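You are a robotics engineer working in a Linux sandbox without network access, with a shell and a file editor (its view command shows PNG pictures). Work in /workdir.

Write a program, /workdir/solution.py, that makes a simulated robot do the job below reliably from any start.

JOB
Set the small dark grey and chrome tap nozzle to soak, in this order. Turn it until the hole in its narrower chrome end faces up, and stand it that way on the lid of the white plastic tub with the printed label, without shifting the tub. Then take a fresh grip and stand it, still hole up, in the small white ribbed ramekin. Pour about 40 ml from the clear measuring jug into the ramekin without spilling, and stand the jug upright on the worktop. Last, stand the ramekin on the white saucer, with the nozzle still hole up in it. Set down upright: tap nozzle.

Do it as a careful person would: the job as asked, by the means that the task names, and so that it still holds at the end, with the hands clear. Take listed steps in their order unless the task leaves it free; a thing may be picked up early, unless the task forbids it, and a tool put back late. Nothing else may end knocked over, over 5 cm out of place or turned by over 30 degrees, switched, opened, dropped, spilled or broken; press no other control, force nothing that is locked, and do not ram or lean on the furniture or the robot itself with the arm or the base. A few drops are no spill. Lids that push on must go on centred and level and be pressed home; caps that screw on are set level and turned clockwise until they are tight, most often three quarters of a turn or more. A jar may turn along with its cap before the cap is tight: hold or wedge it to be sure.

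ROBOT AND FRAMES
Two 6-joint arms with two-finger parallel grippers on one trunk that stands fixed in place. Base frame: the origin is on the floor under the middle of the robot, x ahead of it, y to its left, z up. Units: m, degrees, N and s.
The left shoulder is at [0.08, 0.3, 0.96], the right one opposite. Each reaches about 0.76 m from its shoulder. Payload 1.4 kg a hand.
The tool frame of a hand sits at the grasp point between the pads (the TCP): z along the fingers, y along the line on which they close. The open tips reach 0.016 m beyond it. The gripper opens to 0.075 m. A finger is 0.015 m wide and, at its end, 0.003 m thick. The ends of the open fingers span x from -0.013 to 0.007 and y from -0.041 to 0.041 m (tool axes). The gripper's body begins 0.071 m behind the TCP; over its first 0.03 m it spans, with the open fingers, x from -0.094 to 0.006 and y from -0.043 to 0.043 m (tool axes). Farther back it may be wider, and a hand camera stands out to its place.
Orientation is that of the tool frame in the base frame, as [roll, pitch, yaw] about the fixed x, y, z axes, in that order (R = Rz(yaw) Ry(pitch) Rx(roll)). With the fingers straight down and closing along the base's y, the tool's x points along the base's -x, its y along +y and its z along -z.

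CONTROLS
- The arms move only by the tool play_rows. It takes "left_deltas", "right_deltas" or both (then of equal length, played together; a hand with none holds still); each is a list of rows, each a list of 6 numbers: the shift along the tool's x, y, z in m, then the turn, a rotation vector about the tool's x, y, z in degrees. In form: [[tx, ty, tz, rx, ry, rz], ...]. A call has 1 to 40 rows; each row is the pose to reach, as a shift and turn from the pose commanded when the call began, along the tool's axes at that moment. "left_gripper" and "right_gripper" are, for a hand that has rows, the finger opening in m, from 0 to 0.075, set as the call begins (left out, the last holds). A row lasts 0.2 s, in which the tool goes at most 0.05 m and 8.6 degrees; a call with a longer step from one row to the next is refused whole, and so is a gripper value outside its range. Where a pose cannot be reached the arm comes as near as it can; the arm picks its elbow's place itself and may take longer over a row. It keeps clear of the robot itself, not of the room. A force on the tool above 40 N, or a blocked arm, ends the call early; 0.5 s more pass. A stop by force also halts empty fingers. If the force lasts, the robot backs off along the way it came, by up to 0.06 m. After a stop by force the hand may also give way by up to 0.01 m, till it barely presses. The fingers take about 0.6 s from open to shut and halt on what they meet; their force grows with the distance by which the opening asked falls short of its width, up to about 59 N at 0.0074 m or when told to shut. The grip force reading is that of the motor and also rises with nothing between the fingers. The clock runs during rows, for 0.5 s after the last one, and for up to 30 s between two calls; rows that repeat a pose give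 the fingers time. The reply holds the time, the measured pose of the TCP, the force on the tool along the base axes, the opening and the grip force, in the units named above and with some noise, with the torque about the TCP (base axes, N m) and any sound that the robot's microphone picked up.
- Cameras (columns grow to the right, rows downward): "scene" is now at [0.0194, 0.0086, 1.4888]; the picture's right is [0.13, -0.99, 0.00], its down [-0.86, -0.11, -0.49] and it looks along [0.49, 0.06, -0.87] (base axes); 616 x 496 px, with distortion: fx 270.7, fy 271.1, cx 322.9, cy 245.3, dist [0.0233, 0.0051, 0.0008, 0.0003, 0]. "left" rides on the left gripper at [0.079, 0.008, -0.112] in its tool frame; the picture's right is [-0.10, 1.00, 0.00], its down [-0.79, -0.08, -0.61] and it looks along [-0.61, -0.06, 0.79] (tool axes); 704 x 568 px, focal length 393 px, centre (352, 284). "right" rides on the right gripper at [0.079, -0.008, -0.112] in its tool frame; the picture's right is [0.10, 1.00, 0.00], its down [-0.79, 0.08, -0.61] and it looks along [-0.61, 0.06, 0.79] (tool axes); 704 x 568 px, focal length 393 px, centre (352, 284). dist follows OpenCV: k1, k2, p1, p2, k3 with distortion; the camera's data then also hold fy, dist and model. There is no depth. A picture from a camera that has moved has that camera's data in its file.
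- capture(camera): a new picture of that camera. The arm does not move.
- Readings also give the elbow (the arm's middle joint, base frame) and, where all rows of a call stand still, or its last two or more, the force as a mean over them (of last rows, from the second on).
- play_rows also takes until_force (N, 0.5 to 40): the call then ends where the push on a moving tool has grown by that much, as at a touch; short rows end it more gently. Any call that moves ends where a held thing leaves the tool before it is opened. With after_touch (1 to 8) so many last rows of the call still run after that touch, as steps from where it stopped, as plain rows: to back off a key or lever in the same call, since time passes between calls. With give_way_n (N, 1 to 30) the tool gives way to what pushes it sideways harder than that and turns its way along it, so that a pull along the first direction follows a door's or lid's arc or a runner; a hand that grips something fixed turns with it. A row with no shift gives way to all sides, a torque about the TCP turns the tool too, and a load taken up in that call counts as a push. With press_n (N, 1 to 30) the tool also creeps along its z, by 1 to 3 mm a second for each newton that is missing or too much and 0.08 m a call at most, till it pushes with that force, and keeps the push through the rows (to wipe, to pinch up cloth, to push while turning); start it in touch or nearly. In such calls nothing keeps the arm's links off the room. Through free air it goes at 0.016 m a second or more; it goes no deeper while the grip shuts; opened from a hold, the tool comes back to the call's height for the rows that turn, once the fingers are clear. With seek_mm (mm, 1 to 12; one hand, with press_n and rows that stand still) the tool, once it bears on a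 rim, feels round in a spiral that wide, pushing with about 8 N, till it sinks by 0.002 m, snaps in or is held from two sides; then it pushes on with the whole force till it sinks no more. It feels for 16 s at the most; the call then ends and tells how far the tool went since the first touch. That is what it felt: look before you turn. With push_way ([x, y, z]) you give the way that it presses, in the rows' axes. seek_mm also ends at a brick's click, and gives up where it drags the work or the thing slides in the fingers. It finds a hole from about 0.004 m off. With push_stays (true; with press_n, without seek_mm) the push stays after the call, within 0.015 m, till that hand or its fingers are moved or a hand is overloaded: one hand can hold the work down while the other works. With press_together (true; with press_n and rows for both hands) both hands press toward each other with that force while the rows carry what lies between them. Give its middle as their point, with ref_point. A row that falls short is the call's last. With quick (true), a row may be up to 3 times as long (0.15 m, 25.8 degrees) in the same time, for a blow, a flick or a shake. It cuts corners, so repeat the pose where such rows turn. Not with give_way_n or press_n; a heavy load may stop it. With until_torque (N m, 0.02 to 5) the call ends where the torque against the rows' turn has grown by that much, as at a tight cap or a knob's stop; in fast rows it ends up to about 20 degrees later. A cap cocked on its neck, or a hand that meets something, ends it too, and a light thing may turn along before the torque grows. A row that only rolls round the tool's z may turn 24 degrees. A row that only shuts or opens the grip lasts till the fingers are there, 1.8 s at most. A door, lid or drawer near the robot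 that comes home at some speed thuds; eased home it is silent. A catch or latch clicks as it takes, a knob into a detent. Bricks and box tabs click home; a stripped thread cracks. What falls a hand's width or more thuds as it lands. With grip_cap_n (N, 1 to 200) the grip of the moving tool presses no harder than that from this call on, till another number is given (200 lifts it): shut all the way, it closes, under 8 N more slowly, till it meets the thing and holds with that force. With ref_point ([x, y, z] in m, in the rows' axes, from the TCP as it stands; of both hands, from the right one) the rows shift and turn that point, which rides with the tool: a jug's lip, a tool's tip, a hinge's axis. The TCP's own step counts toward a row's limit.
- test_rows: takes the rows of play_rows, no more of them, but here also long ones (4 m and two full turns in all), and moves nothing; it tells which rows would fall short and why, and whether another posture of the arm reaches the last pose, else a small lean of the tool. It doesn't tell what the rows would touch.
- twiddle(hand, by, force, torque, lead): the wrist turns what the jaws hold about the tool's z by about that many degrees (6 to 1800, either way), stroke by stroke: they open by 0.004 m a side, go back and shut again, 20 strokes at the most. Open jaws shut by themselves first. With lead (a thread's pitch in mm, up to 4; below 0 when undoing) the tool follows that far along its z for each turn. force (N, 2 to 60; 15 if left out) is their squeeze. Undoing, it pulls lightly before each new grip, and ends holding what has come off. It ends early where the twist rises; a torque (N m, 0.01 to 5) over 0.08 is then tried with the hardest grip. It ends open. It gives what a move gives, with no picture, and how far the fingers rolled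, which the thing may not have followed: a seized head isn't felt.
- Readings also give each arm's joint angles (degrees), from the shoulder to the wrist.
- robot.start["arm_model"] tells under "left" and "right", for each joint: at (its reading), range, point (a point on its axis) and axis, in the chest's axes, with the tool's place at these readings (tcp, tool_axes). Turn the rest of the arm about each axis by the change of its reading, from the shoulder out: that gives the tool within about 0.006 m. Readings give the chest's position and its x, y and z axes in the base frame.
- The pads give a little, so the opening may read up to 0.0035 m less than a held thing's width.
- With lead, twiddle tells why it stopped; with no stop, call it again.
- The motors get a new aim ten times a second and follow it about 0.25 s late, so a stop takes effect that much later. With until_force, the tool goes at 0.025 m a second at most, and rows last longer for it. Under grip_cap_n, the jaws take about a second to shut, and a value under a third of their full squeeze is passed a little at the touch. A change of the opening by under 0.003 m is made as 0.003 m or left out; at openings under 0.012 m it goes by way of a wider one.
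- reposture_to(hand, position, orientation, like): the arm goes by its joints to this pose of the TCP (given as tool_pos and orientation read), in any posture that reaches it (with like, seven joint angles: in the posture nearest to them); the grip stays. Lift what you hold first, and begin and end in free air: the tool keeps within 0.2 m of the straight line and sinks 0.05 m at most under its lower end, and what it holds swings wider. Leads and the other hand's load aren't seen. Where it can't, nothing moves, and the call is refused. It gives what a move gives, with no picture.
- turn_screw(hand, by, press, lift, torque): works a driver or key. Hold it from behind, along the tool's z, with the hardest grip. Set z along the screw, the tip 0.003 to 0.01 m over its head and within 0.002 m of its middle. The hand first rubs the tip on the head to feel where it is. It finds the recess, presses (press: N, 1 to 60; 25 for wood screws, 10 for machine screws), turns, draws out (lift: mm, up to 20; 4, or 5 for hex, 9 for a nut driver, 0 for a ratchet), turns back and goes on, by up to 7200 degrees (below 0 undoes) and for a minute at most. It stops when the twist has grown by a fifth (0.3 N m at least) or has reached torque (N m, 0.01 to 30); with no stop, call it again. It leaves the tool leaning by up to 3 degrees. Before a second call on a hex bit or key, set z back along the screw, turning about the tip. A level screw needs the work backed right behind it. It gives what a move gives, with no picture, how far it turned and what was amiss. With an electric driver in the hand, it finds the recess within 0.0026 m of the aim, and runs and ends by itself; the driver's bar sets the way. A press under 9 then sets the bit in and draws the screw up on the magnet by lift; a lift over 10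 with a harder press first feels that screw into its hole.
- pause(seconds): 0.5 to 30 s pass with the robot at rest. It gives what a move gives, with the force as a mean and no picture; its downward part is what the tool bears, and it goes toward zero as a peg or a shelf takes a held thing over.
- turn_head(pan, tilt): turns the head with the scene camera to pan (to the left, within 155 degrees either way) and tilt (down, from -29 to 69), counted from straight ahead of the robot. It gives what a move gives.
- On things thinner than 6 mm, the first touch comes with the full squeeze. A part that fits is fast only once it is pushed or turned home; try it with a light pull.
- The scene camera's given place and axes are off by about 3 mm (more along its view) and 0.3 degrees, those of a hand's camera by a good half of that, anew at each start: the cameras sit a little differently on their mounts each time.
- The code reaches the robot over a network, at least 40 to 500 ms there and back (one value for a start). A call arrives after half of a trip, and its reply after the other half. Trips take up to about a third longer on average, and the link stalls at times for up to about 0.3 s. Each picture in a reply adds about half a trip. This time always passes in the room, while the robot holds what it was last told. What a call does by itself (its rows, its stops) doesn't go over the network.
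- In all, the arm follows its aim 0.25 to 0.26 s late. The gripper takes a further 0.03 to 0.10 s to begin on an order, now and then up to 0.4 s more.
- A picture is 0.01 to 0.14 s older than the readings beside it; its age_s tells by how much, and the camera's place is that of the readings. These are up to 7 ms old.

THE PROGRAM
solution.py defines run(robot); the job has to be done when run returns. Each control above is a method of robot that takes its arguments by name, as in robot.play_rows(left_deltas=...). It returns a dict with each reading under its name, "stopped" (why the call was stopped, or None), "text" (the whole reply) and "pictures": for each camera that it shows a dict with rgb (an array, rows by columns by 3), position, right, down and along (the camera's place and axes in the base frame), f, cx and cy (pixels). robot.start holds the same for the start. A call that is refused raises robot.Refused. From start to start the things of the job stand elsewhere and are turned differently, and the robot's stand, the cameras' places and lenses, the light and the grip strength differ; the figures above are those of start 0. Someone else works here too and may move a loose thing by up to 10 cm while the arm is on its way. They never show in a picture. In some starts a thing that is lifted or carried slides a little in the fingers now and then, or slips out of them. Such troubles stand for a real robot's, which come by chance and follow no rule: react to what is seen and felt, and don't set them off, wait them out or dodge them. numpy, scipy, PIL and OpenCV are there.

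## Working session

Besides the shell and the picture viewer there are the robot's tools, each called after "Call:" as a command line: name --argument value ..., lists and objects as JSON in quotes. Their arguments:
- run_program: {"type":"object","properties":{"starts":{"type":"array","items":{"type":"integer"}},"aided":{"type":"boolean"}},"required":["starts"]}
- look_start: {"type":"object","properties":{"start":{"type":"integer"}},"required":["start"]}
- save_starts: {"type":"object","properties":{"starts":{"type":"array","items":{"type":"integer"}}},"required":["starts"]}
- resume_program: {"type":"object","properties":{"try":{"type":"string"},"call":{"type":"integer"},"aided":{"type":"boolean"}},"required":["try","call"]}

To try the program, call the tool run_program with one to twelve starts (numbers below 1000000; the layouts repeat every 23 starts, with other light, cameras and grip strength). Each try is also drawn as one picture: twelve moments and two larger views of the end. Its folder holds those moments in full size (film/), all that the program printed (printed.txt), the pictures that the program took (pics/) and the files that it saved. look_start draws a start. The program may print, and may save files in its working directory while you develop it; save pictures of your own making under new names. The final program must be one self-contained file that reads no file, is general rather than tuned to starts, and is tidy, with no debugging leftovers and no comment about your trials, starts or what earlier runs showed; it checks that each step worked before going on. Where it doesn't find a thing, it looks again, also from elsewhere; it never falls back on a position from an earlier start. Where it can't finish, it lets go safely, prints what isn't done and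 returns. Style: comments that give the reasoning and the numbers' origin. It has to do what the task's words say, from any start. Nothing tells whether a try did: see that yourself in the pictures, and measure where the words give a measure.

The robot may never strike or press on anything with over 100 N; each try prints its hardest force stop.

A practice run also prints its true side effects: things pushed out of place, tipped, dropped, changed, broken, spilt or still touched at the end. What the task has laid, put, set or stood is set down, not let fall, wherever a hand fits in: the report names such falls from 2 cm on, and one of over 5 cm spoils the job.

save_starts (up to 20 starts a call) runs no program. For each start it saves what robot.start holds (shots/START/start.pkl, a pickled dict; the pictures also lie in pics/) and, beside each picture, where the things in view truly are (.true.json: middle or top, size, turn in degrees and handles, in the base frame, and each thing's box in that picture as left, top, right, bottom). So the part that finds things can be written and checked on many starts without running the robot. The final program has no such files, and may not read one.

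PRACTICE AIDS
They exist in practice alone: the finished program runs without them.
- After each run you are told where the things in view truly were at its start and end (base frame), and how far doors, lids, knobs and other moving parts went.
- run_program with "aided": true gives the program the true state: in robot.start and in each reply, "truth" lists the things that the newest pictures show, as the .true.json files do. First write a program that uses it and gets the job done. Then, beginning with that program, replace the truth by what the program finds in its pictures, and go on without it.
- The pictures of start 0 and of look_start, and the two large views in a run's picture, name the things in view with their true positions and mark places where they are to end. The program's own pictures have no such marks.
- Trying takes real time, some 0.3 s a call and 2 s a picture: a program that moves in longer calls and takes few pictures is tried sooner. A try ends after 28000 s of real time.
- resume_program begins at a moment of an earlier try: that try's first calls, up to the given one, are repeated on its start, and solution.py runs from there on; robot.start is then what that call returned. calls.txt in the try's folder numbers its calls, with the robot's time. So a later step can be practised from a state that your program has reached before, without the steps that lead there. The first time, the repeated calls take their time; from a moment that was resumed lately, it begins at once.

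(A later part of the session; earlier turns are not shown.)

```bash
cd /workdir && for s in 131 136 137; do echo == $s; awk '$1>=50 && $1<=92' runs/035_start$s/dbg.txt | sed 's/np.float64//g' | cut -c1-200 | grep -v press; done; sed -n 57,75p runs/035_start131/calls.txt | cut -c1-100
```

```text
== 131
55   at [ 0.9745 -0.9783  0.8814] [-0.4127  0.0823 -0.1845] [ 0.5553 -0.1705  0.8785] nozzle:[0.553, -0.2, 0.876] y163 t95
56 gap 0.0314 nozzle:[0.552, -0.2, 0.877] y164 t95
56 ! fake tub [54.  4.]
61   confirm tub right 0 {'bowl': True, 'saucer': True, 'ramekin': True} [0.1612 0.2494]
62   confirm tub scene 0 {'bowl': True} [0.1086 0.193 ]
62    withdraw 4 [3 3 3 3 4] [4. 4. 4. 4. 4.]
65   confirm tub right 1 {'bowl': True, 'saucer': True, 'ramekin': True} [0.0777 0.1924]
66   confirm tub scene 1 {'bowl': True} [0.0248 0.1442]
67   confirm tub right 2 {'bowl': True, 'saucer': True, 'ramekin': True} [-0.0098  0.1595]
68   confirm tub scene 2 {'bowl': True} [-0.0471  0.1252]
71   hold nozzle [-3.4985 -0.1948 -0.0016] [-0.4219  3.7343 -0.9183] 0.73
71   hold wide [-1.0494 -0.381  -5.2549] [0.1362 0.804  0.3139] 0.76
71   est [ 0.5106 -0.0188  1.0176] 0.32020824573635687 nozzle:[0.509, -0.02, 1.015] y-66 t1
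77 stood [ 0.5125 -0.0222  0.9479] 0.30921860337064233 nozzle:[0.539, 0.043, 0.869] y96 t96
78 left nozzle:[0.539, 0.042, 0.868] y96 t95 lid:[0.457, -0.029, 0.936] y161 t0
84 nozzle tub [ 0.4586 -0.0264  0.945 ] [(0.0, None), (0.0, None)] nozzle:[0.539, 0.042, 0.868] y96 t95
87 nozzle tub [ 0.4587 -0.0264  0.945 ] [((0.23), array([0.4868, 0.0016, 0.0015])), (0.0, None)] nozzle:[0.539, 0.042, 0.868] y96 t95
90 nozzle None [ 0.5125 -0.0222  0.85  ] [((0.26), array([ 0.5151, -0.0465,  0.005 ])), ((0.55), array([ 0.5501,  0.0498, -0.2544]))] nozzle:[0.539, 0.042, 0.868] y96 t95
90 nozzle None [0.5501 0.0498 0.85  ] [((0.34), array([0.5626, 0.0732, 0.0057])), ((0.54), array([ 0.5502,  0.0503, -0.2127]))] nozzle:[0.539, 0.042, 0.868] y96 t95
90 Trouble (stand the nozzle hole up on the tub's lid): the nozzle didn't stay standing.
== 136
51   at [-0.5292  1.077  -0.9553] [-0.0719  0.0472 -0.1836] [ 0.5084 -0.3708  0.8785] nozzle:[0.505, -0.402, 0.876] y159 t95
52 gap 0.0316 nozzle:[0.504, -0.402, 0.876] y158 t95
52 ! fake tub [63. 23.]
57   confirm tub right 0 {'bowl': True, 'saucer': True} [0.1328 0.1929]
58   confirm tub scene 0 {'bowl': True} [0.1601 0.1328]
58    withdraw 3 [6 6 7 8 8] [4. 4. 4. 4. 4.]
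61   confirm tub right 1 {'bowl': True, 'saucer': True} [0.1816 0.1669]
62   confirm tub scene 1 {'bowl': True} [0.1993 0.0985]
62    withdraw 4 [1 1 1 2 3] [4. 4. 4. 4. 4.]
65   confirm tub right 2 {'bowl': True, 'saucer': True} [0.2136 0.1222]
66   confirm tub scene 2 {'bowl': True} [0.2236 0.0952]
69   hold nozzle [1.8988 0.6291 3.0639] [-0.0076  1.4912  0.0089] 0.22
69   hold wide [-4.841  -0.1544 -4.3207] [-0.0669  0.0392 -0.1994] 0.76
69   est [ 0.4407 -0.1495  1.0159] 3.570938861416111 nozzle:[0.442, -0.15, 1.013] y-78 t4
75 stood [ 0.4424 -0.1532  0.9467] 3.2544625165109604 nozzle:[0.399, -0.106, 0.868] y-161 t95
76 left nozzle:[0.399, -0.106, 0.868] y-161 t95 lid:[0.377, -0.181, 0.936] y-43 t0
82 nozzle tub [ 0.3775 -0.1805  0.945 ] [(0.0, None), ((0.32), array([ 0.3601, -0.1512,  2.9671]))] nozzle:[0.399, -0.106, 0.868] y-161 t95
85 nozzle tub [ 0.3775 -0.1805  0.945 ] [((0.17), array([ 0.3676, -0.1494,  0.0057])), (0.0, None)] nozzle:[0.399, -0.106, 0.868] y-161 t95
88 nozzle None [ 0.4424 -0.1532  0.85  ] [((0.3), array([ 0.3904, -0.1085, -0.0098])), ((0.48), array([ 0.398 , -0.105 ,  1.9552]))] nozzle:[0.399, -0.106, 0.868] y-161 t95
91 nozzle None [ 0.398 -0.105  0.85 ] [((0.29), array([ 0.4195, -0.1345,  0.0058])), ((0.6), array([ 0.3955, -0.1055,  2.0503]))] nozzle:[0.399, -0.106, 0.868] y-161 t95
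91 Trouble (stand the nozzle hole up on the tub's lid): the nozzle didn't stay standing.
== 137
54   at [ 0.2537  0.1102 -0.4988] [-0.071  -0.1268 -0.0854] [ 0.5544 -0.2708  0.8785] nozzle:[0.552, -0.302, 0.876] y162 t95
55 gap 0.0313 nozzle:[0.552, -0.302, 0.877] y162 t95
55 ! fake tub [ 45. -26.]
60   confirm tub right 0 {'bowl': True, 'saucer': True, 'ramekin': True} [0.2181 0.0868]
61   confirm tub scene 0 {'bowl': True} [0.2148 0.0962]
61    withdraw 3 [6 7 7 8 8] [4. 4. 4. 4. 4.]
64   confirm tub right 1 {'bowl': True, 'saucer': True, 'ramekin': True} [0.2777 0.0791]
65   confirm tub scene 1 {'bowl': True} [0.275  0.0824]
65    withdraw 4 [1 1 1 1 2] [4. 4. 4. 4. 4.]
68   confirm tub right 2 {'bowl': True, 'saucer': True, 'ramekin': True} [0.2912 0.1135]
69   confirm tub scene 2 {'bowl': True} [0.2922 0.1094]
72   hold nozzle [-0.7992 -0.1606  0.4279] [0.1387 0.2768 0.3711] 0.84
72   est [ 0.4706 -0.1352  1.025 ] 0.6187866791905294 nozzle:[0.469, -0.135, 1.024] y-71 t0
79 Trouble (stand the nozzle hole up on the tub's lid): something is in the nozzle's way.
89 stood [ 0.5533 -0.271   0.8785] 95.30296518086645 nozzle:[0.55, -0.301, 0.876] y162 t95
57 108.0 s play_rows
58 116.7 s play_rows
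59 120.3 s play_rows
60 121.6 s pause
61 121.7 s capture
62 122.2 s capture
63 123.9 s play_rows
64 125.2 s pause
65 125.3 s capture
66 125.9 s capture
67 126.2 s capture
68 126.6 s capture
69 128.4 s play_rows
70 129.7 s pause
71 129.8 s capture
72 138.5 s play_rows
73 140.1 s play_rows
74 142.8 s play_rows
75 143.6 s play_rows
```

```bash
cd /workdir && cat tv.py; python3 tv.py 4 0.6 035_start131:61 035_start131:62 035_start131:65 035_start131:66 035_start136:57 035_start136:58 035_start136:65 035_start136:66 035_start137:60 035_start137:61 035_start137:68 035_start137:69
```

```text
from dev import *
# tv.py cols scale run:idx[:also] ...  overlay of traces, green = on an edge
ims=[]
for a in sys.argv[3:]:
    run,i,*also=a.split(':'); i=int(i); L,_=load2(run); rig,v=view_at(L,i); W=rig.world; also=also[0] if also and also[0] in W.floor else None
    r=W.see(v,also); names=[n for n in W.floor if (n in RINGS or n==also) and W.in_view(v,n)]; z=np.concatenate([np.zeros(6)]+[W.x[W.slot[n]] for n in names])
    im=bgr(v,.75); im[v.free==0]=im[v.free==0]*.7+[40,0,0]; s=float(sys.argv[2]); im=cv2.resize(im,None,fx=s,fy=s,interpolation=cv2.INTER_CUBIC); out={}
    for t in W.traces(v,names,z):
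        if not len(t.normals): continue
        uv=t.pixels(z); off,st=v.edges(uv,t.normals,4,t.kind); ok=(st>t.contrast)&(abs(off)<t.within); out[t.name]=(len(ok),int(ok.sum()))
        draw(im,uv[ok],(0,200,0),s); draw(im,uv[~ok&(st>t.contrast)],(0,0,255),s); draw(im,uv[st<=t.contrast],(255,0,255),s)
    print(a,r,out); im=im if v.camera=='scene' else im[::-1,::-1].copy(); cv2.putText(im,str(i),(8,28),0,1,(0,255,0),2); ims.append(im)
mont(ims,int(sys.argv[1]))
035_start131:61 {'bowl': True, 'saucer': True, 'ramekin': True} {'bowl': (151, 151), 'saucer': (110, 110), 'ramekin': (56, 55)}
035_start131:62 {'bowl': True} {'bowl': (24, 24)}
035_start131:65 {'bowl': True, 'saucer': True, 'ramekin': True} {'bowl': (119, 119), 'saucer': (90, 90), 'ramekin': (26, 26)}
035_start131:66 {'bowl': True} {'bowl': (25, 25)}
035_start136:57 {'bowl': True, 'saucer': True} {'bowl': (143, 130), 'saucer': (122, 122)}
035_start136:58 {'bowl': True} {'bowl': (25, 22)}
035_start136:65 {'bowl': True, 'saucer': True} {'bowl': (89, 84), 'saucer': (74, 74)}
035_start136:66 {'bowl': True} {'bowl': (17, 17)}
035_start137:60 {'bowl': True, 'saucer': True, 'ramekin': True} {'bowl': (119, 119), 'saucer': (122, 122), 'ramekin': (24, 24)}
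035_start137:61 {'bowl': True} {'bowl': (23, 23), 'saucer': (12, 8), 'ramekin': (14, 10)}
035_start137:68 {'bowl': True, 'saucer': True, 'ramekin': True} {'bowl': (78, 78), 'saucer': (101, 101), 'ramekin': (45, 45)}
035_start137:69 {'bowl': True} {'bowl': (13, 13)}
```

View /workdir/v/a.png

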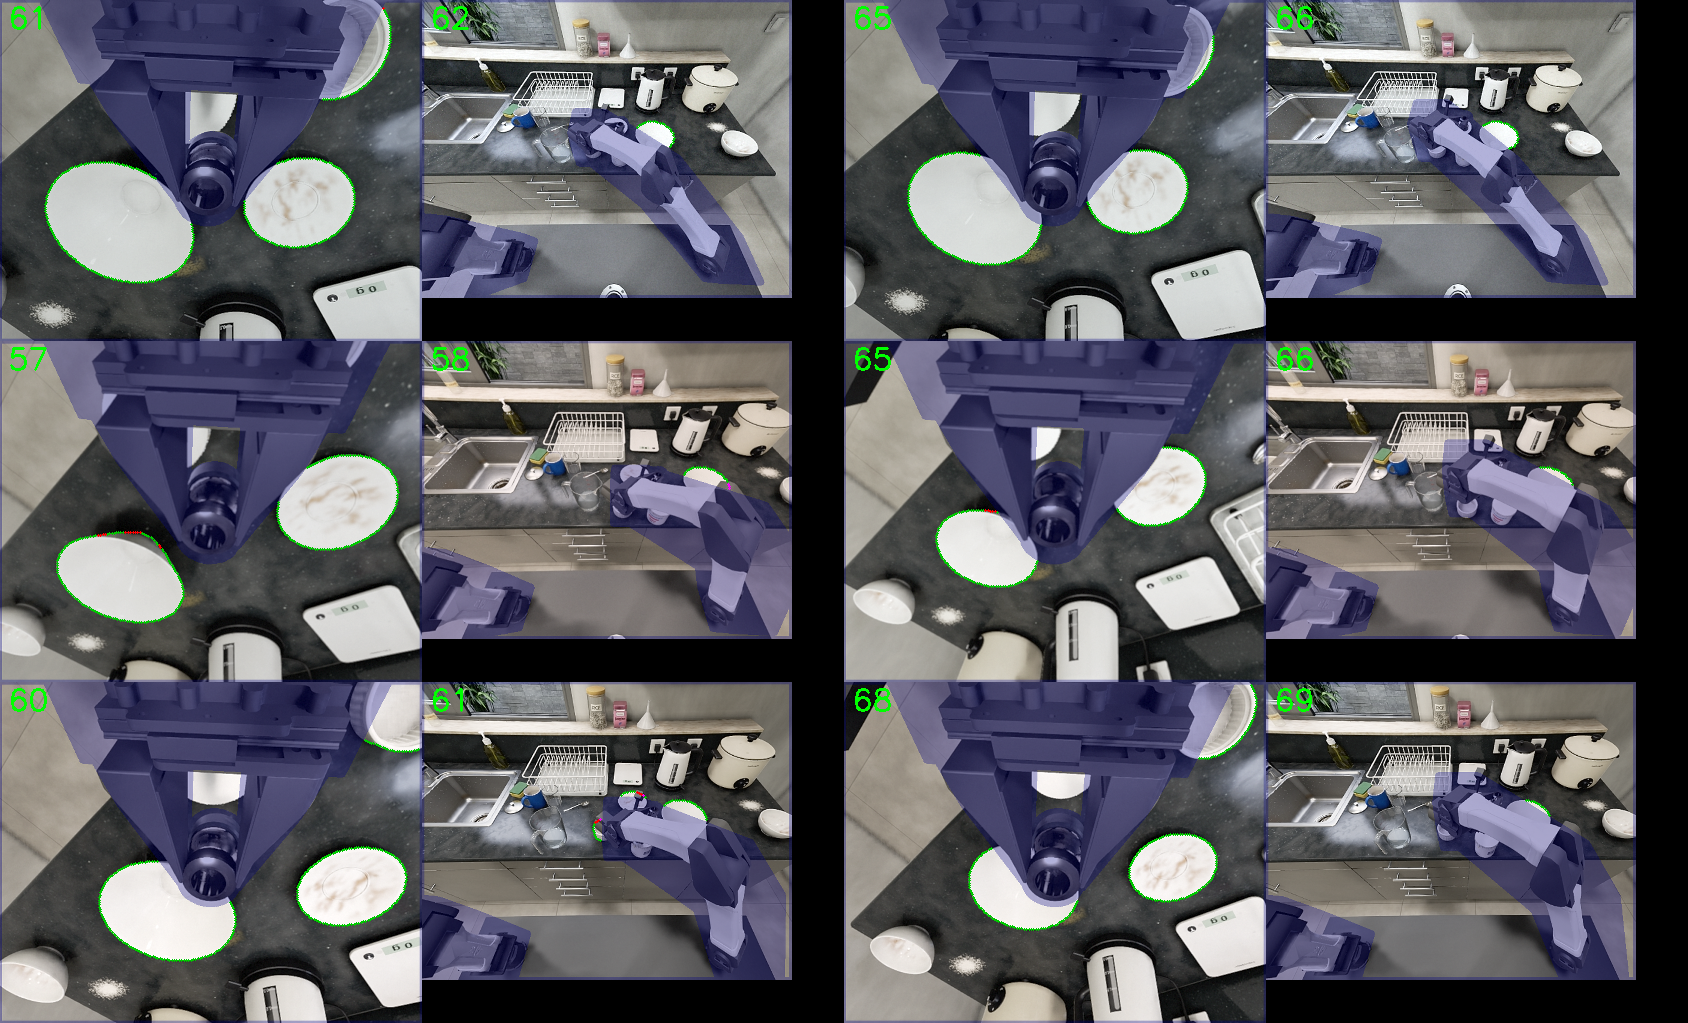

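```bash
cd /workdir && awk '$1>=92 && $1<=392' runs/035_start136/dbg.txt | sed 's/np.float64//g' | cut -c1-190 | grep -v press | grep -v 'nozzle tub' | sed -n '1,200p' | awk '$1>=140' ; sed -n 332,347p runs/035_start136/calls.txt | cut -c1-100
```

```text
152 nozzle None [ 0.4086 -0.1317  0.85  ] [((0.41), array([ 0.4112, -0.0913,  0.0052])), ((0.65), array([ 0.3987, -0.1045,  2.0009]))] nozzle:[0.399, -0.106, 0.868] y-161 t95
155 nozzle None [ 0.3987 -0.1045  0.85  ] [((0.31), array([ 0.4126, -0.1244, -0.0013])), ((0.67), array([ 0.3973, -0.1048,  1.976 ]))] nozzle:[0.399, -0.106, 0.868] y-161 t95
155 plan 85.0 0.0 3.0 0.0 -0.7500000118743628 1.0
155 Trouble (stand the nozzle hole up on the tub's lid): no grip on the nozzle can be reached.
168 nozzle None [ 0.4087 -0.1313  0.85  ] [((0.4), array([ 0.4123, -0.0911,  0.0066])), ((0.65), array([ 0.3977, -0.1047,  1.96  ]))] nozzle:[0.399, -0.106, 0.868] y-161 t95
171 nozzle None [ 0.3977 -0.1047  0.85  ] [((0.3), array([ 0.4089, -0.0915,  0.002 ])), ((0.62), array([ 0.4   , -0.1039,  1.8409]))] nozzle:[0.399, -0.106, 0.868] y-161 t95
171 plan 59.99999999999999 0.0 -9.0 0.0 -0.7500000118743628 1.0
171 free -0.33729518604108477 0.04 bowl [ 0.5018 -0.4263  0.8785] [ 0.      0.9954 -0.0958]
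174   confirm nozzle right 0 {'saucer': True, 'tub': True, 'ramekin': True, 'nozzle': False} [0. 0.]
175   confirm nozzle scene 0 {'ramekin': True} [0. 0.]
178   confirm nozzle right 1 {'saucer': True, 'tub': True, 'ramekin': True, 'nozzle': False} [0. 0.]
179   confirm nozzle scene 1 {'tub': True, 'ramekin': True, 'nozzle': np.False_} [0. 0.]
182   confirm nozzle right 2 {'saucer': True, 'tub': True, 'ramekin': True, 'nozzle': False} [0. 0.]
183   confirm nozzle scene 2 {'tub': True, 'ramekin': True, 'nozzle': np.True_} [0. 0.]
186   at [ 0.7624  0.4578 -0.1659] [-0.0524  0.031   0.3005] [ 0.4077 -0.1317  0.8715] nozzle:[0.399, -0.106, 0.868] y-161 t95
187 gap 0.0428 nozzle:[0.4, -0.104, 0.868] y-169 t95
187    withdraw 4 [8 8 8 8 8] [0.375 1.    1.25  1.625 2.   ]
198 stood [ 0.5037 -0.4262  0.879 ] 95.67447626114811 nozzle:[0.492, -0.402, 0.878] y-152 t90
202 nozzle bowl [ 0.5017 -0.3975  0.857 ] [((0.3), array([ 0.4909, -0.4012, -0.0142])), ((0.85), array([ 0.493 , -0.3988,  2.0317]))] nozzle:[0.492, -0.402, 0.878] y-152 t90
202 plan 65.0 180.0 14.999999999999998 0.0 0.5708564781280694 1.0
208   at [-0.278   1.0928 -0.7603] [ 0.4359 -0.1882  0.0582] [ 0.5061 -0.4246  0.8783] nozzle:[0.492, -0.402, 0.878] y-152 t90
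209 gap 0.0312 nozzle:[0.493, -0.402, 0.878] y-155 t91
214   confirm tub right 0 {'bowl': True, 'saucer': True, 'ramekin': False} [-0.0665 -0.0319]
215   confirm tub scene 0 {'bowl': True, 'saucer': True} [-0.0439 -0.0265]
215    withdraw 1 [7 8 8 8 8] [4. 4. 4. 4. 4.]
218   confirm tub right 1 {'bowl': True, 'saucer': True, 'tub': True, 'ramekin': False} [-0.0731 -0.0203]
221   hold nozzle [-1.5813 -0.2073 -2.5543] [0.0556 2.5287 0.0964] 0.66
221   hold wide [-1.1751 -0.0294 -2.7245] [-0.3665  7.958  -0.6858] 0.74
221   est [ 0.3756 -0.1794  1.0213] 7.298019055203076 nozzle:[0.374, -0.178, 1.021] y75 t3
227 stood [ 0.3763 -0.1801  0.946 ] 0.13253365404949854 nozzle:[0.374, -0.178, 0.974] y74 t0
228 left nozzle:[0.374, -0.178, 0.974] y74 t0 lid:[0.377, -0.181, 0.936] y-43 t0
237 plan 35.0 0.0 20.0 0.0 1.0 1.0
237 ! fake tub [ 53. -37.]
240   confirm nozzle right 0 {'bowl': True, 'saucer': True, 'tub': False, 'ramekin': True, 'nozzle': False} [0.0097 0.0194]
241   confirm nozzle scene 0 {'saucer': True, 'ramekin': True} [0.0578 0.0491]
244   confirm nozzle right 1 {'bowl': True, 'saucer': True, 'tub': False, 'ramekin': True, 'nozzle': False} [0.0275 0.0667]
245   confirm nozzle scene 1 {'saucer': True, 'ramekin': True, 'nozzle': False} [0.0645 0.0889]
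248   confirm nozzle right 2 {'bowl': True, 'saucer': True, 'tub': False, 'ramekin': True, 'nozzle': False} [0.0426 0.1101]
249   confirm nozzle scene 2 {'bowl': True, 'saucer': True, 'ramekin': True, 'nozzle': False} [0.0727 0.1263]
249 Trouble (stand the nozzle in the ramekin): the nozzle is not where it was.
259 plan 35.0 0.0 20.0 0.0 1.0 1.0
264   at [0.3545 0.1678 1.6367] [-0.1715 -0.188   0.0285] [ 0.3726 -0.1771  0.945 ] nozzle:[0.374, -0.178, 0.974] y74 t0
265 gap 0.032 nozzle:[0.374, -0.178, 0.974] y74 t0
265 ! fake ramekin [70. 29.]
269   confirm ramekin right 0 {'saucer': True, 'ramekin': False} [-0.0044  0.0093]
270   confirm ramekin scene 0 {} [-0.0044  0.0093]
273   confirm ramekin right 1 {'saucer': True, 'ramekin': False} [-0.0163  0.0081]
274   confirm ramekin scene 1 {'tub': True} [-0.0153  0.0055]
277   confirm ramekin right 2 {'saucer': True, 'ramekin': False} [-0.0176  0.0092]
278   confirm ramekin scene 2 {'tub': True} [-0.0162  0.0037]
283   hold nozzle [-2.2944 -0.046   0.502 ] [-0.1809  0.8818  0.1398] 0.89
283   est [ 0.4158 -0.0264  0.9361] 1.0896707045054599 nozzle:[0.418, -0.028, 0.936] y89 t0
289 stood [ 0.4128 -0.027   0.8573] 0.15523063821244854 nozzle:[0.416, -0.027, 0.887] y89 t0
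290 left nozzle:[0.416, -0.027, 0.887] y89 t0 ramekin:[0.415, -0.028, 0.873] y-123 t0
293 nozzle ramekin [ 0.4135 -0.0266  0.858 ] [((1.0), array([ 0.414 , -0.0256, -0.0042])), ((0.6), array([ 0.4218, -0.0181,  0.7236]))] nozzle:[0.416, -0.027, 0.887] y89 t0
296 nozzle ramekin [ 0.4136 -0.0266  0.858 ] [((1.0), array([ 0.4141, -0.0255, -0.0048])), ((0.67), array([ 0.4217, -0.0175,  0.6946]))] nozzle:[0.416, -0.027, 0.887] y89 t0
300   jug [0.4487 0.1261 1.4718] 0.6916666666666667 0.5333333333333333 jug:[0.452, 0.139, 0.922] y85 t0
303   jug? [0.4481 0.1258 1.5832] 0.7166666666666667
306   jug [0.4486 0.1259 1.4717] 0.7333333333333333 0.6 jug:[0.452, 0.139, 0.922] y85 t0
309   jug? [0.4484 0.1258 1.4834] 0.691358024691358
312   jug [0.4485 0.1258 1.4707] 0.6833333333333333 0.6 jug:[0.452, 0.139, 0.922] y85 t0
315   jug? [0.5816 0.5145 0.8518] 0.3652173913043478
315 Trouble (pour 40 ml into the ramekin and stand the jug up): can't find the jug.
319 nozzle ramekin [ 0.4139 -0.0266  0.858 ] [((1.0), array([ 0.4142, -0.0256, -0.0164])), ((0.53), array([ 0.4249, -0.0203,  1.0611]))] nozzle:[0.416, -0.027, 0.887] y89 t0
323   jug [0.4485 0.1258 1.4749] 0.6916666666666667 0.6 jug:[0.452, 0.139, 0.922] y85 t0
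326   jug? [0.4479 0.1255 1.5925] 0.7416666666666667
329   jug [0.4484 0.1258 1.4766] 0.75 0.6 jug:[0.452, 0.139, 0.922] y85 t0
332   jug? [0.4482 0.1258 1.4912] 0.7037037037037037
335   jug [0.4484 0.1257 1.4722] 0.7583333333333333 0.6 jug:[0.452, 0.139, 0.922] y85 t0
338   jug [0.4485 0.1259 1.5109] 0.9666666666666667 1.0 jug:[0.452, 0.139, 0.922] y85 t0
338 ! fake jug [-19. -53.]
339 Trouble (pour 40 ml into the ramekin and stand the jug up): the left hand didn't get where it was sent.
343 nozzle ramekin [ 0.4139 -0.0267  0.858 ] [((1.0), array([ 0.4141, -0.0259, -0.0028])), ((0.63), array([ 0.4318, -0.0259,  1.4393]))] nozzle:[0.416, -0.027, 0.887] y89 t0
345 Trouble (pour 40 ml into the ramekin and stand the jug up): the left hand didn't get where it was sent.
349 nozzle ramekin [ 0.4139 -0.0267  0.858 ] [((0.78), array([ 0.4141, -0.0257, -0.0046])), ((0.58), array([ 0.4035, -0.0381, -3.0853]))] nozzle:[0.416, -0.027, 0.887] y89 t0
353   jug [ 0.4752  0.0593 -2.4326] 0.5363636363636364 0.5333333333333333 jug:[0.488, 0.067, 0.922] y44 t0
356   jug? [ 0.641   0.24   -0.8332] 0.6333333333333333
359   jug [0.7372 0.1643 2.231 ] 0.5583333333333333 1.0 jug:[0.488, 0.067, 0.922] y44 t0
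362   jug? [0.4756 0.0579 0.7632] 0.6666666666666666
365   jug [0.4753 0.0586 0.7365] 0.5833333333333334 0.5333333333333333 jug:[0.488, 0.067, 0.922] y44 t0
368   jug? [ 0.5791  0.3987 -0.9084] 0.3611111111111111
368 Trouble (pour 40 ml into the ramekin and stand the jug up): can't find the jug.
372 nozzle ramekin [ 0.4141 -0.0267  0.858 ] [((1.0), array([ 0.4143, -0.0258, -0.0073])), ((0.59), array([ 0.4321, -0.0257,  1.4634]))] nozzle:[0.416, -0.027, 0.887] y89 t0
376   jug [0.4756 0.0593 0.7909] 0.5818181818181818 0.7333333333333333 jug:[0.488, 0.067, 0.922] y44 t0
379   jug? [ 0.6384  0.2422 -0.794 ] 0.5982142857142857
382   jug [ 0.7343  0.1484 -0.7742] 0.5773195876288659 0.5333333333333333 jug:[0.488, 0.067, 0.922] y44 t0
385   jug? [0.4756 0.0581 0.7614] 0.6333333333333333
388   jug [0.4753 0.0587 0.7333] 0.625 0.6 jug:[0.488, 0.067, 0.922] y44 t0
391   jug? [0.5986 0.507  2.4931] 0.3486238532110092
391 Trouble (pour 40 ml into the ramekin and stand the jug up): can't find the jug.
332 763.0 s capture
333 765.9 s play_rows
334 767.6 s pause
335 768.0 s capture
336 772.5 s play_rows
337 774.1 s pause
338 774.5 s capture
339 782.8 s play_rows
340 785.3 s play_rows
341 792.4 s play_rows
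342 794.1 s pause
343 794.5 s capture
344 803.1 s play_rows
345 807.9 s play_rows
346 810.0 s play_rows
347 816.8 s play_rows
```

```bash
cd /workdir && cat t74.py | head -12; python3 t74.py 035_start136 336 348 left jug; python3 tv.py 4 0.7 035_start136:300:jug 035_start136:329:jug 035_start136:338:jug 035_start136:353:jug
```

```text
from dev import *
L,_=load2(sys.argv[1])
for i in range(int(sys.argv[2]),int(sys.argv[3])):
    n,kw,r=L[i]; h=sys.argv[4]; t=tru(r,NAMES[sys.argv[5]])
    print(i,n,len(kw.get(h+'_deltas',[])),r['time'],r.get('stopped'),r[h+'_finger_gap'],r[h+'_gripper_force'],r[h+'_force'],r[h+'_tool_pos'],r[h+'_orientation'],t and (t['centre'],t['yaw'],t['tilt']),[ (k,r[k]) for k in r if 'sound' in k or 'heard' in k])
336 play_rows 10 772.5 None 0.0752 0.1 [-4.3, 4.0, -4.3] [0.4186, 0.1131, 1.0894] [179.7, 27.3, 178.2] ([0.452, 0.139, 0.922], 85.0, 0) [('heard', 'thud')]
337 pause 0 774.1 None 0.0752 0.1 [-3.8, 3.7, -3.5] [0.4186, 0.1131, 1.0895] [179.7, 27.4, 178.2] ([0.452, 0.139, 0.922], 85.0, 0) [('heard', 'thud')]
338 capture 0 774.1 None 0.0752 0.1 [-3.8, 3.7, -3.5] [0.4186, 0.1131, 1.0895] [179.7, 27.4, 178.2] ([0.452, 0.139, 0.922], 85.0, 0) [('heard', 'thud')]
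339 play_rows 30 782.8 None 0.03 0.0 [-4.4, 1.3, 8.9] [0.4117, 0.154, 1.0019] [-154.0, 77.6, -159.5] ([0.466, 0.132, 0.922], 85.0, 0) [('heard', 'thud')]
340 play_rows 8 785.3 None 0.0304 0.4 [1.0, 1.3, 4.4] [0.3532, 0.1679, 0.9855] [-174.5, 71.9, -179.0] ([0.431, 0.142, 0.935], 84.0, 26) [('heard', 'thud')]
341 play_rows 0 792.4 None 0.03 0.5 [1.3, 0.9, 3.5] [0.3519, 0.1686, 0.9845] [-175.1, 71.6, -179.6] ([0.43, 0.142, 0.935], 84.0, 27) [('heard', 'thud')]
342 pause 0 794.1 None 0.03 1.0 [1.8, 0.6, 3.7] [0.3518, 0.1686, 0.9844] [-175.2, 71.6, -179.7] ([0.43, 0.142, 0.935], 84.0, 27) [('heard', 'thud')]
343 capture 0 794.1 None 0.03 1.0 [1.8, 0.6, 3.7] [0.3518, 0.1686, 0.9844] [-175.2, 71.6, -179.7] ([0.43, 0.142, 0.935], 84.0, 27) [('heard', 'thud')]
344 play_rows 0 803.1 None 0.03 0.6 [0.5, 1.1, 3.5] [0.3516, 0.1688, 0.9838] [-175.4, 71.6, -179.9] ([0.43, 0.142, 0.935], 84.0, 28) [('heard', 'thud')]
345 play_rows 19 807.9 None 0.0748 0.1 [-7.1, 4.0, -2.3] [0.4021, 0.0939, 1.0299] [179.7, 16.1, 130.8] ([0.426, 0.089, 0.941], 38.0, 36) [('heard', 'thud')]
346 play_rows 5 810.0 None 0.0744 0.0 [1.9, -2.3, 1.0] [0.394, 0.0959, 1.052] [-178.0, 15.0, 131.1] ([0.489, 0.067, 0.924], 42.0, 2) [('heard', 'thud')]
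347 play_rows 0 816.8 None 0.0744 0.0 [-1.7, 0.4, -0.4] [0.3942, 0.0962, 1.0517] [-178.0, 15.0, 131.1] ([0.488, 0.067, 0.922], 44.0, 0) [('heard', 'thud')]
035_start136:300:jug {'bowl': True, 'saucer': True, 'tub': True, 'ramekin': True, 'jug': True} {'bowl': (63, 50), 'saucer': (47, 47), 'tub': (80, 80), 'ramekin': (88, 88), 'jug': (120, 80)}
035_start136:329:jug {'bowl': True, 'saucer': True, 'tub': True, 'ramekin': True, 'jug': True} {'bowl': (62, 51), 'saucer': (46, 46), 'tub': (81, 80), 'ramekin': (87, 87), 'jug': (120, 87)}
035_start136:338:jug {'saucer': True, 'ramekin': True, 'jug': True} {'saucer': (101, 101), 'ramekin': (52, 52), 'jug': (120, 110)}
035_start136:353:jug {'bowl': True, 'saucer': True, 'tub': True, 'ramekin': True, 'jug': False} {'bowl': (28, 22), 'saucer': (34, 34), 'tub': (80, 79), 'ramekin': (48, 48), 'jug': (120, 14)}
```

View /workdir/v/a.png

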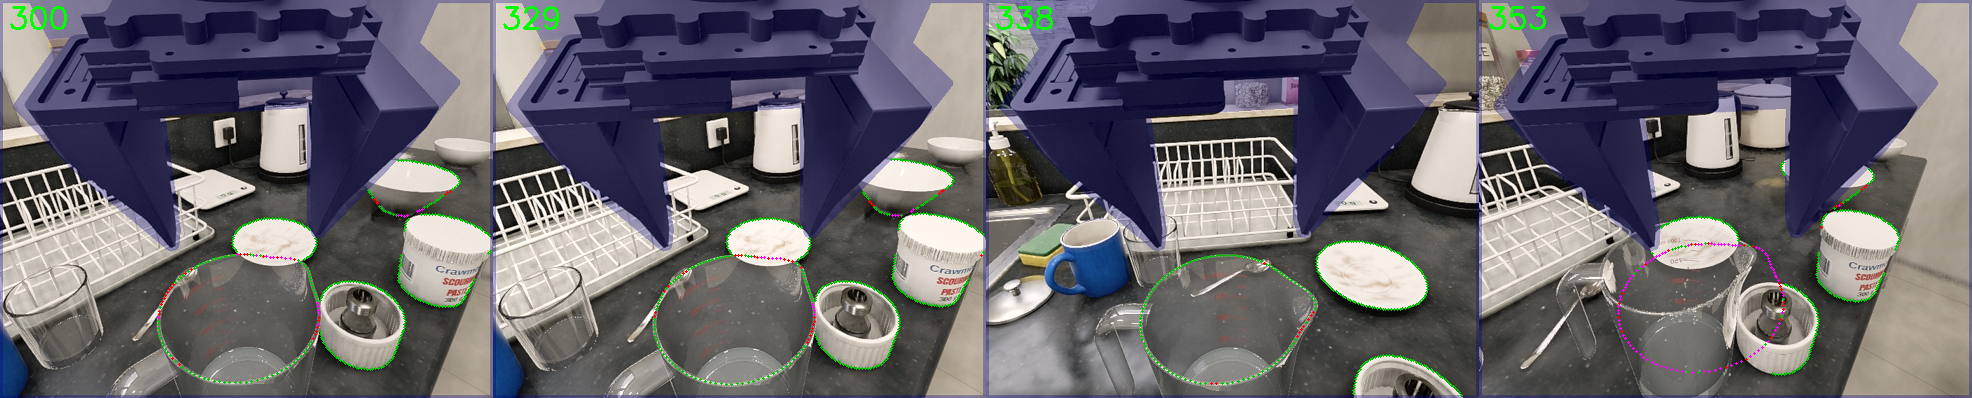

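```bash
cd /workdir && grep -E 'confirm|fake|Trouble| at |turn' runs/035_start137/dbg.txt | sed 's/np.float64//g' | cut -c1-150 | awk '$1>=138'; cat t90.py
```

```text
138 ! fake tub [ 37. -45.]
141   confirm nozzle right 0 {'bowl': True, 'saucer': True, 'tub': False, 'ramekin': False, 'nozzle': False} [-0.0201 -0.0036]
142   confirm nozzle scene 0 {'saucer': True, 'ramekin': True} [0.0164 0.014 ]
145   confirm nozzle right 1 {'bowl': True, 'saucer': True, 'tub': False, 'ramekin': False, 'nozzle': False} [-0.0225  0.0097]
146   confirm nozzle scene 1 {'bowl': True, 'saucer': True, 'ramekin': True, 'nozzle': False} [0.0168 0.0407]
149   confirm nozzle right 2 {'bowl': True, 'saucer': True, 'tub': False, 'ramekin': True, 'nozzle': False} [0.0248 0.0663]
150   confirm nozzle scene 2 {'bowl': True, 'saucer': True, 'ramekin': True, 'nozzle': False} [0.0632 0.0949]
150 Trouble (stand the nozzle in the ramekin): the nozzle is not where it was.
166   at [ 0.0333 -0.1668 -0.2563] [ 0.0233 -0.0604 -0.1094] [ 0.4245 -0.1074  0.945 ] nozzle:[0.424, -0.108, 0.974] y-70 t0
167 ! fake ramekin [-8. 29.]
171   confirm ramekin right 0 {'ramekin': False} [0. 0.]
172   confirm ramekin scene 0 {'bowl': True} [-0.0028 -0.007 ]
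175   confirm ramekin right 1 {'saucer': True, 'ramekin': False} [-0.002  -0.0023]
176   confirm ramekin scene 1 {} [-0.002  -0.0023]
179   confirm ramekin right 2 {'saucer': True, 'ramekin': False} [ 0.0036 -0.0009]
180   confirm ramekin scene 2 {'tub': True} [-0.0068 -0.0127]
205 turn -40.0 -1 24.0 -65.0 0.8333716533858193 1.0 1.1002687594507339
205 ! fake jug [ 36. -44.]
208   confirm jug left 0 {'jug': False} [0. 0.]
209   confirm jug scene 0 {'bowl': True, 'saucer': True, 'tub': True, 'ramekin': True, 'jug': False} [ 0.0612 -0.0041]
212   confirm jug left 1 {'jug': False} [ 0.0612 -0.0041]
213   confirm jug scene 1 {'bowl': True, 'saucer': True, 'tub': True, 'ramekin': True, 'jug': True} [-35.522   44.0746]
213 Trouble (pour 40 ml into the ramekin and stand the jug up): the jug is not where it was.
223 turn -40.0 -1 24.0 -65.0 0.8335103954480864 1.0 1.0050371803251428
228   at [ 0.4238 -0.1575 -0.2182] [ 0.0842 -0.0456 -0.3591] [0.4765 0.273  0.85  ] jug:[0.463, 0.276, 0.922] y160 t0
247   confirm jug left 0 {} [0. 0.]
248   confirm jug scene 0 {'bowl': True, 'saucer': True, 'tub': True, 'ramekin': True, 'jug': True} [-0.008   0.0165]
252   at [-0.501  -0.7792 -0.0805] [-0.062   0.0839  0.2359] [0.4751 0.2769 0.85  ] jug:[0.475, 0.29, 0.922] y93 t0
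253 ! fake ramekin [-23.  47.]
338 ramekin right -1 p57 d0.015 turn 0 take 1.00 put 0.81 short 0.0 cost 14 top 0.034 merit 0.85
338 ramekin right 1 p57 d0.015 turn 0 take 1.00 put 0.80 short 0.0 cost 14 top 0.034 merit 0.84
338 ! fake ramekin [  6. -45.]
341   confirm ramekin right 0 {'ramekin': False} [0. 0.]
342   confirm ramekin scene 0 {'bowl': True} [-0.0011 -0.0017]
345   confirm ramekin right 1 {'ramekin': False} [-0.0011 -0.0017]
346   confirm ramekin scene 1 {'bowl': True} [-0.0025 -0.0044]
349   confirm ramekin right 2 {'saucer': True, 'ramekin': False} [-0.0029 -0.0048]
350   confirm ramekin scene 2 {} [-0.0029 -0.0048]
350 Trouble (stand the ramekin on the saucer): the ramekin is not where it was.
360 ramekin right -1 p57 d0.015 turn 0 take 1.00 put 0.81 short 0.0 cost 14 top 0.034 merit 0.85
360 ramekin right 1 p57 d0.015 turn 0 take 1.00 put 0.80 short 0.0 cost 14 top 0.034 merit 0.84
365   at [ 0.1406 -0.6768 -1.0085] [ 0.0039 -0.1639 -0.0113] [0.5111 0.056  0.85  ] ramekin:[0.512, 0.054, 0.873] y122 t0
366 ! fake saucer [-26.  21.]
371   confirm saucer right 0 {'saucer': False} [0. 0.]
372   confirm saucer scene 0 {'tub': True} [-0.0019  0.0002]
372 Trouble (stand the ramekin on the saucer): the saucer is not where it was.
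387 ramekin right -1 p57 d0.015 turn 0 take 1.00 put 0.88 short 0.0 cost 14 top 0.034 merit 0.92
387 ramekin right 1 p57 d0.015 turn 0 take 1.00 put 0.87 short 0.0 cost 14 top 0.034 merit 0.91
392   at [ 0.1164  0.2937 -1.6533] [ 0.067  -0.1828  0.1084] [0.5142 0.0583 0.85  ] ramekin:[0.515, 0.058, 0.873] y126 t0
from dev import *
for d in sorted(glob.glob('runs/0[123]*')):
    try: log,_=pickle.load(open(d+'/log.pkl','rb'))
    except Exception: continue
    last={}
    for i,(n,kw,r) in enumerate(log):
        for t in r.get('truth',[]):
            if 'centre' not in t: continue
            c=np.array(t['centre']); k=t['name']
            if k in last and np.linalg.norm(c-last[k])>.015 and k not in('tap nozzle','measuring jug','ramekin'): print(d,i,k,last[k],c)
            elif k in last and np.linalg.norm(c-last[k])>.015 and min(r.get('left_finger_gap',1),r.get('right_finger_gap',1))>.04 and 'left_finger_gap' in r and min(log[i-1][2].get('left_finger_gap',1),log[i-1][2].get('right_finger_gap',1))>.04: print(d,i,k,last[k],c)
            last[k]=c
```

```bash
cd /workdir && awk '$1>=91 && $1<=146' runs/035_start131/dbg.txt | sed 's/np.float64//g; s/array//g' | cut -c1-150; python3 tv.py 4 0.7 035_start131:90 035_start131:97 035_start131:100 035_start131:103 >/dev/null
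```

```text
97 nozzle ramekin [0.5104 0.1111 0.858 ] [((0.54), ([0.5142, 0.102 , 0.005 ])), ((0.57), ([0.5193, 0.1051, 2.9055]))] nozzle:[0.539, 0.042, 0.868] y96
100 nozzle ramekin [0.5105 0.1111 0.858 ] [((0.5), ([ 0.5039,  0.0986, -0.0234])), ((0.56), ([ 0.5012,  0.1245, -1.8734]))] nozzle:[0.539, 0.042, 0.86
103 nozzle None [0.522  0.0564 0.85  ] [((0.22), ([0.4527, 0.0705, 0.0031])), ((0.43), ([ 0.5674,  0.0641, -0.8913]))] nozzle:[0.539, 0.042, 0.868] y9
106 nozzle tub [ 0.4587 -0.0266  0.945 ] [(0.0, None), (0.0, None)] nozzle:[0.539, 0.042, 0.868] y96 t95
109 nozzle tub [ 0.4588 -0.0266  0.945 ] [((0.22), ([0.4865, 0.0001, 0.013 ])), (0.0, None)] nozzle:[0.539, 0.042, 0.868] y96 t95
112 nozzle saucer [0.6749 0.0016 0.856 ] [(0.0, None), (0.0, None)] nozzle:[0.539, 0.042, 0.868] y96 t95
115 nozzle saucer [0.675  0.0016 0.856 ] [(0.0, None), ((0.25), ([0.728 , 0.0026, 2.7971]))] nozzle:[0.539, 0.042, 0.868] y96 t95
118 nozzle None [0.382  0.0564 0.85  ] [((0.34), ([0.3496, 0.1188, 0.0004])), ((0.38), ([0.3383, 0.1278, 1.4278]))] nozzle:[0.539, 0.042, 0.868] y96 t
121 nozzle None [ 0.522  -0.0836  0.85  ] [((0.14), ([ 0.5178, -0.0501, -0.0045])), ((0.43), ([ 0.5765, -0.0035,  1.3072]))] nozzle:[0.539, 0.042, 0.8
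124 nozzle bowl [ 0.5503 -0.1975  0.857 ] [(0.0, None), (0.0, None)] nozzle:[0.539, 0.042, 0.868] y96 t95
127 nozzle bowl [ 0.5503 -0.1975  0.857 ] [(0.0, None), (0.0, None)] nozzle:[0.539, 0.042, 0.868] y96 t95
130 nozzle None [ 0.382  -0.0836  0.85  ] [((0.28), ([ 0.3955, -0.0101, -0.004 ])), ((0.36), ([ 0.3679, -0.0629,  1.0395]))] nozzle:[0.539, 0.042, 0.8
133 nozzle None [0.382  0.1964 0.85  ] [((0.36), ([ 0.3218,  0.1633, -0.0101])), ((0.37), ([0.3634, 0.2779, 1.5286]))] nozzle:[0.539, 0.042, 0.868] y9
136 nozzle None [ 0.522  -0.2236  0.85  ] [((0.16), ([ 0.544 , -0.3107,  0.0036])), ((0.21), ([ 0.5278, -0.315 , -2.1573]))] nozzle:[0.539, 0.042, 0.8
139 nozzle None [ 0.382  -0.2236  0.85  ] [((0.16), ([ 0.394 , -0.1388,  0.0056])), ((0.28), ([ 0.3867, -0.1725,  1.6221]))] nozzle:[0.539, 0.042, 0.8
142 nozzle None [ 0.522  -0.3636  0.85  ] [((0.03), ([ 0.5229, -0.3229,  0.0005])), ((0.23), ([ 0.5235, -0.316 , -1.3867]))] nozzle:[0.539, 0.042, 0.8
145 nozzle None [ 0.382  -0.3636  0.85  ] [((0.27), ([ 0.3366, -0.3902,  0.0014])), ((0.34), ([ 0.3488, -0.3492, -1.4006]))] nozzle:[0.539, 0.042, 0.8
145 Trouble (stand the nozzle hole up on the tub's lid): can't find the nozzle.
```

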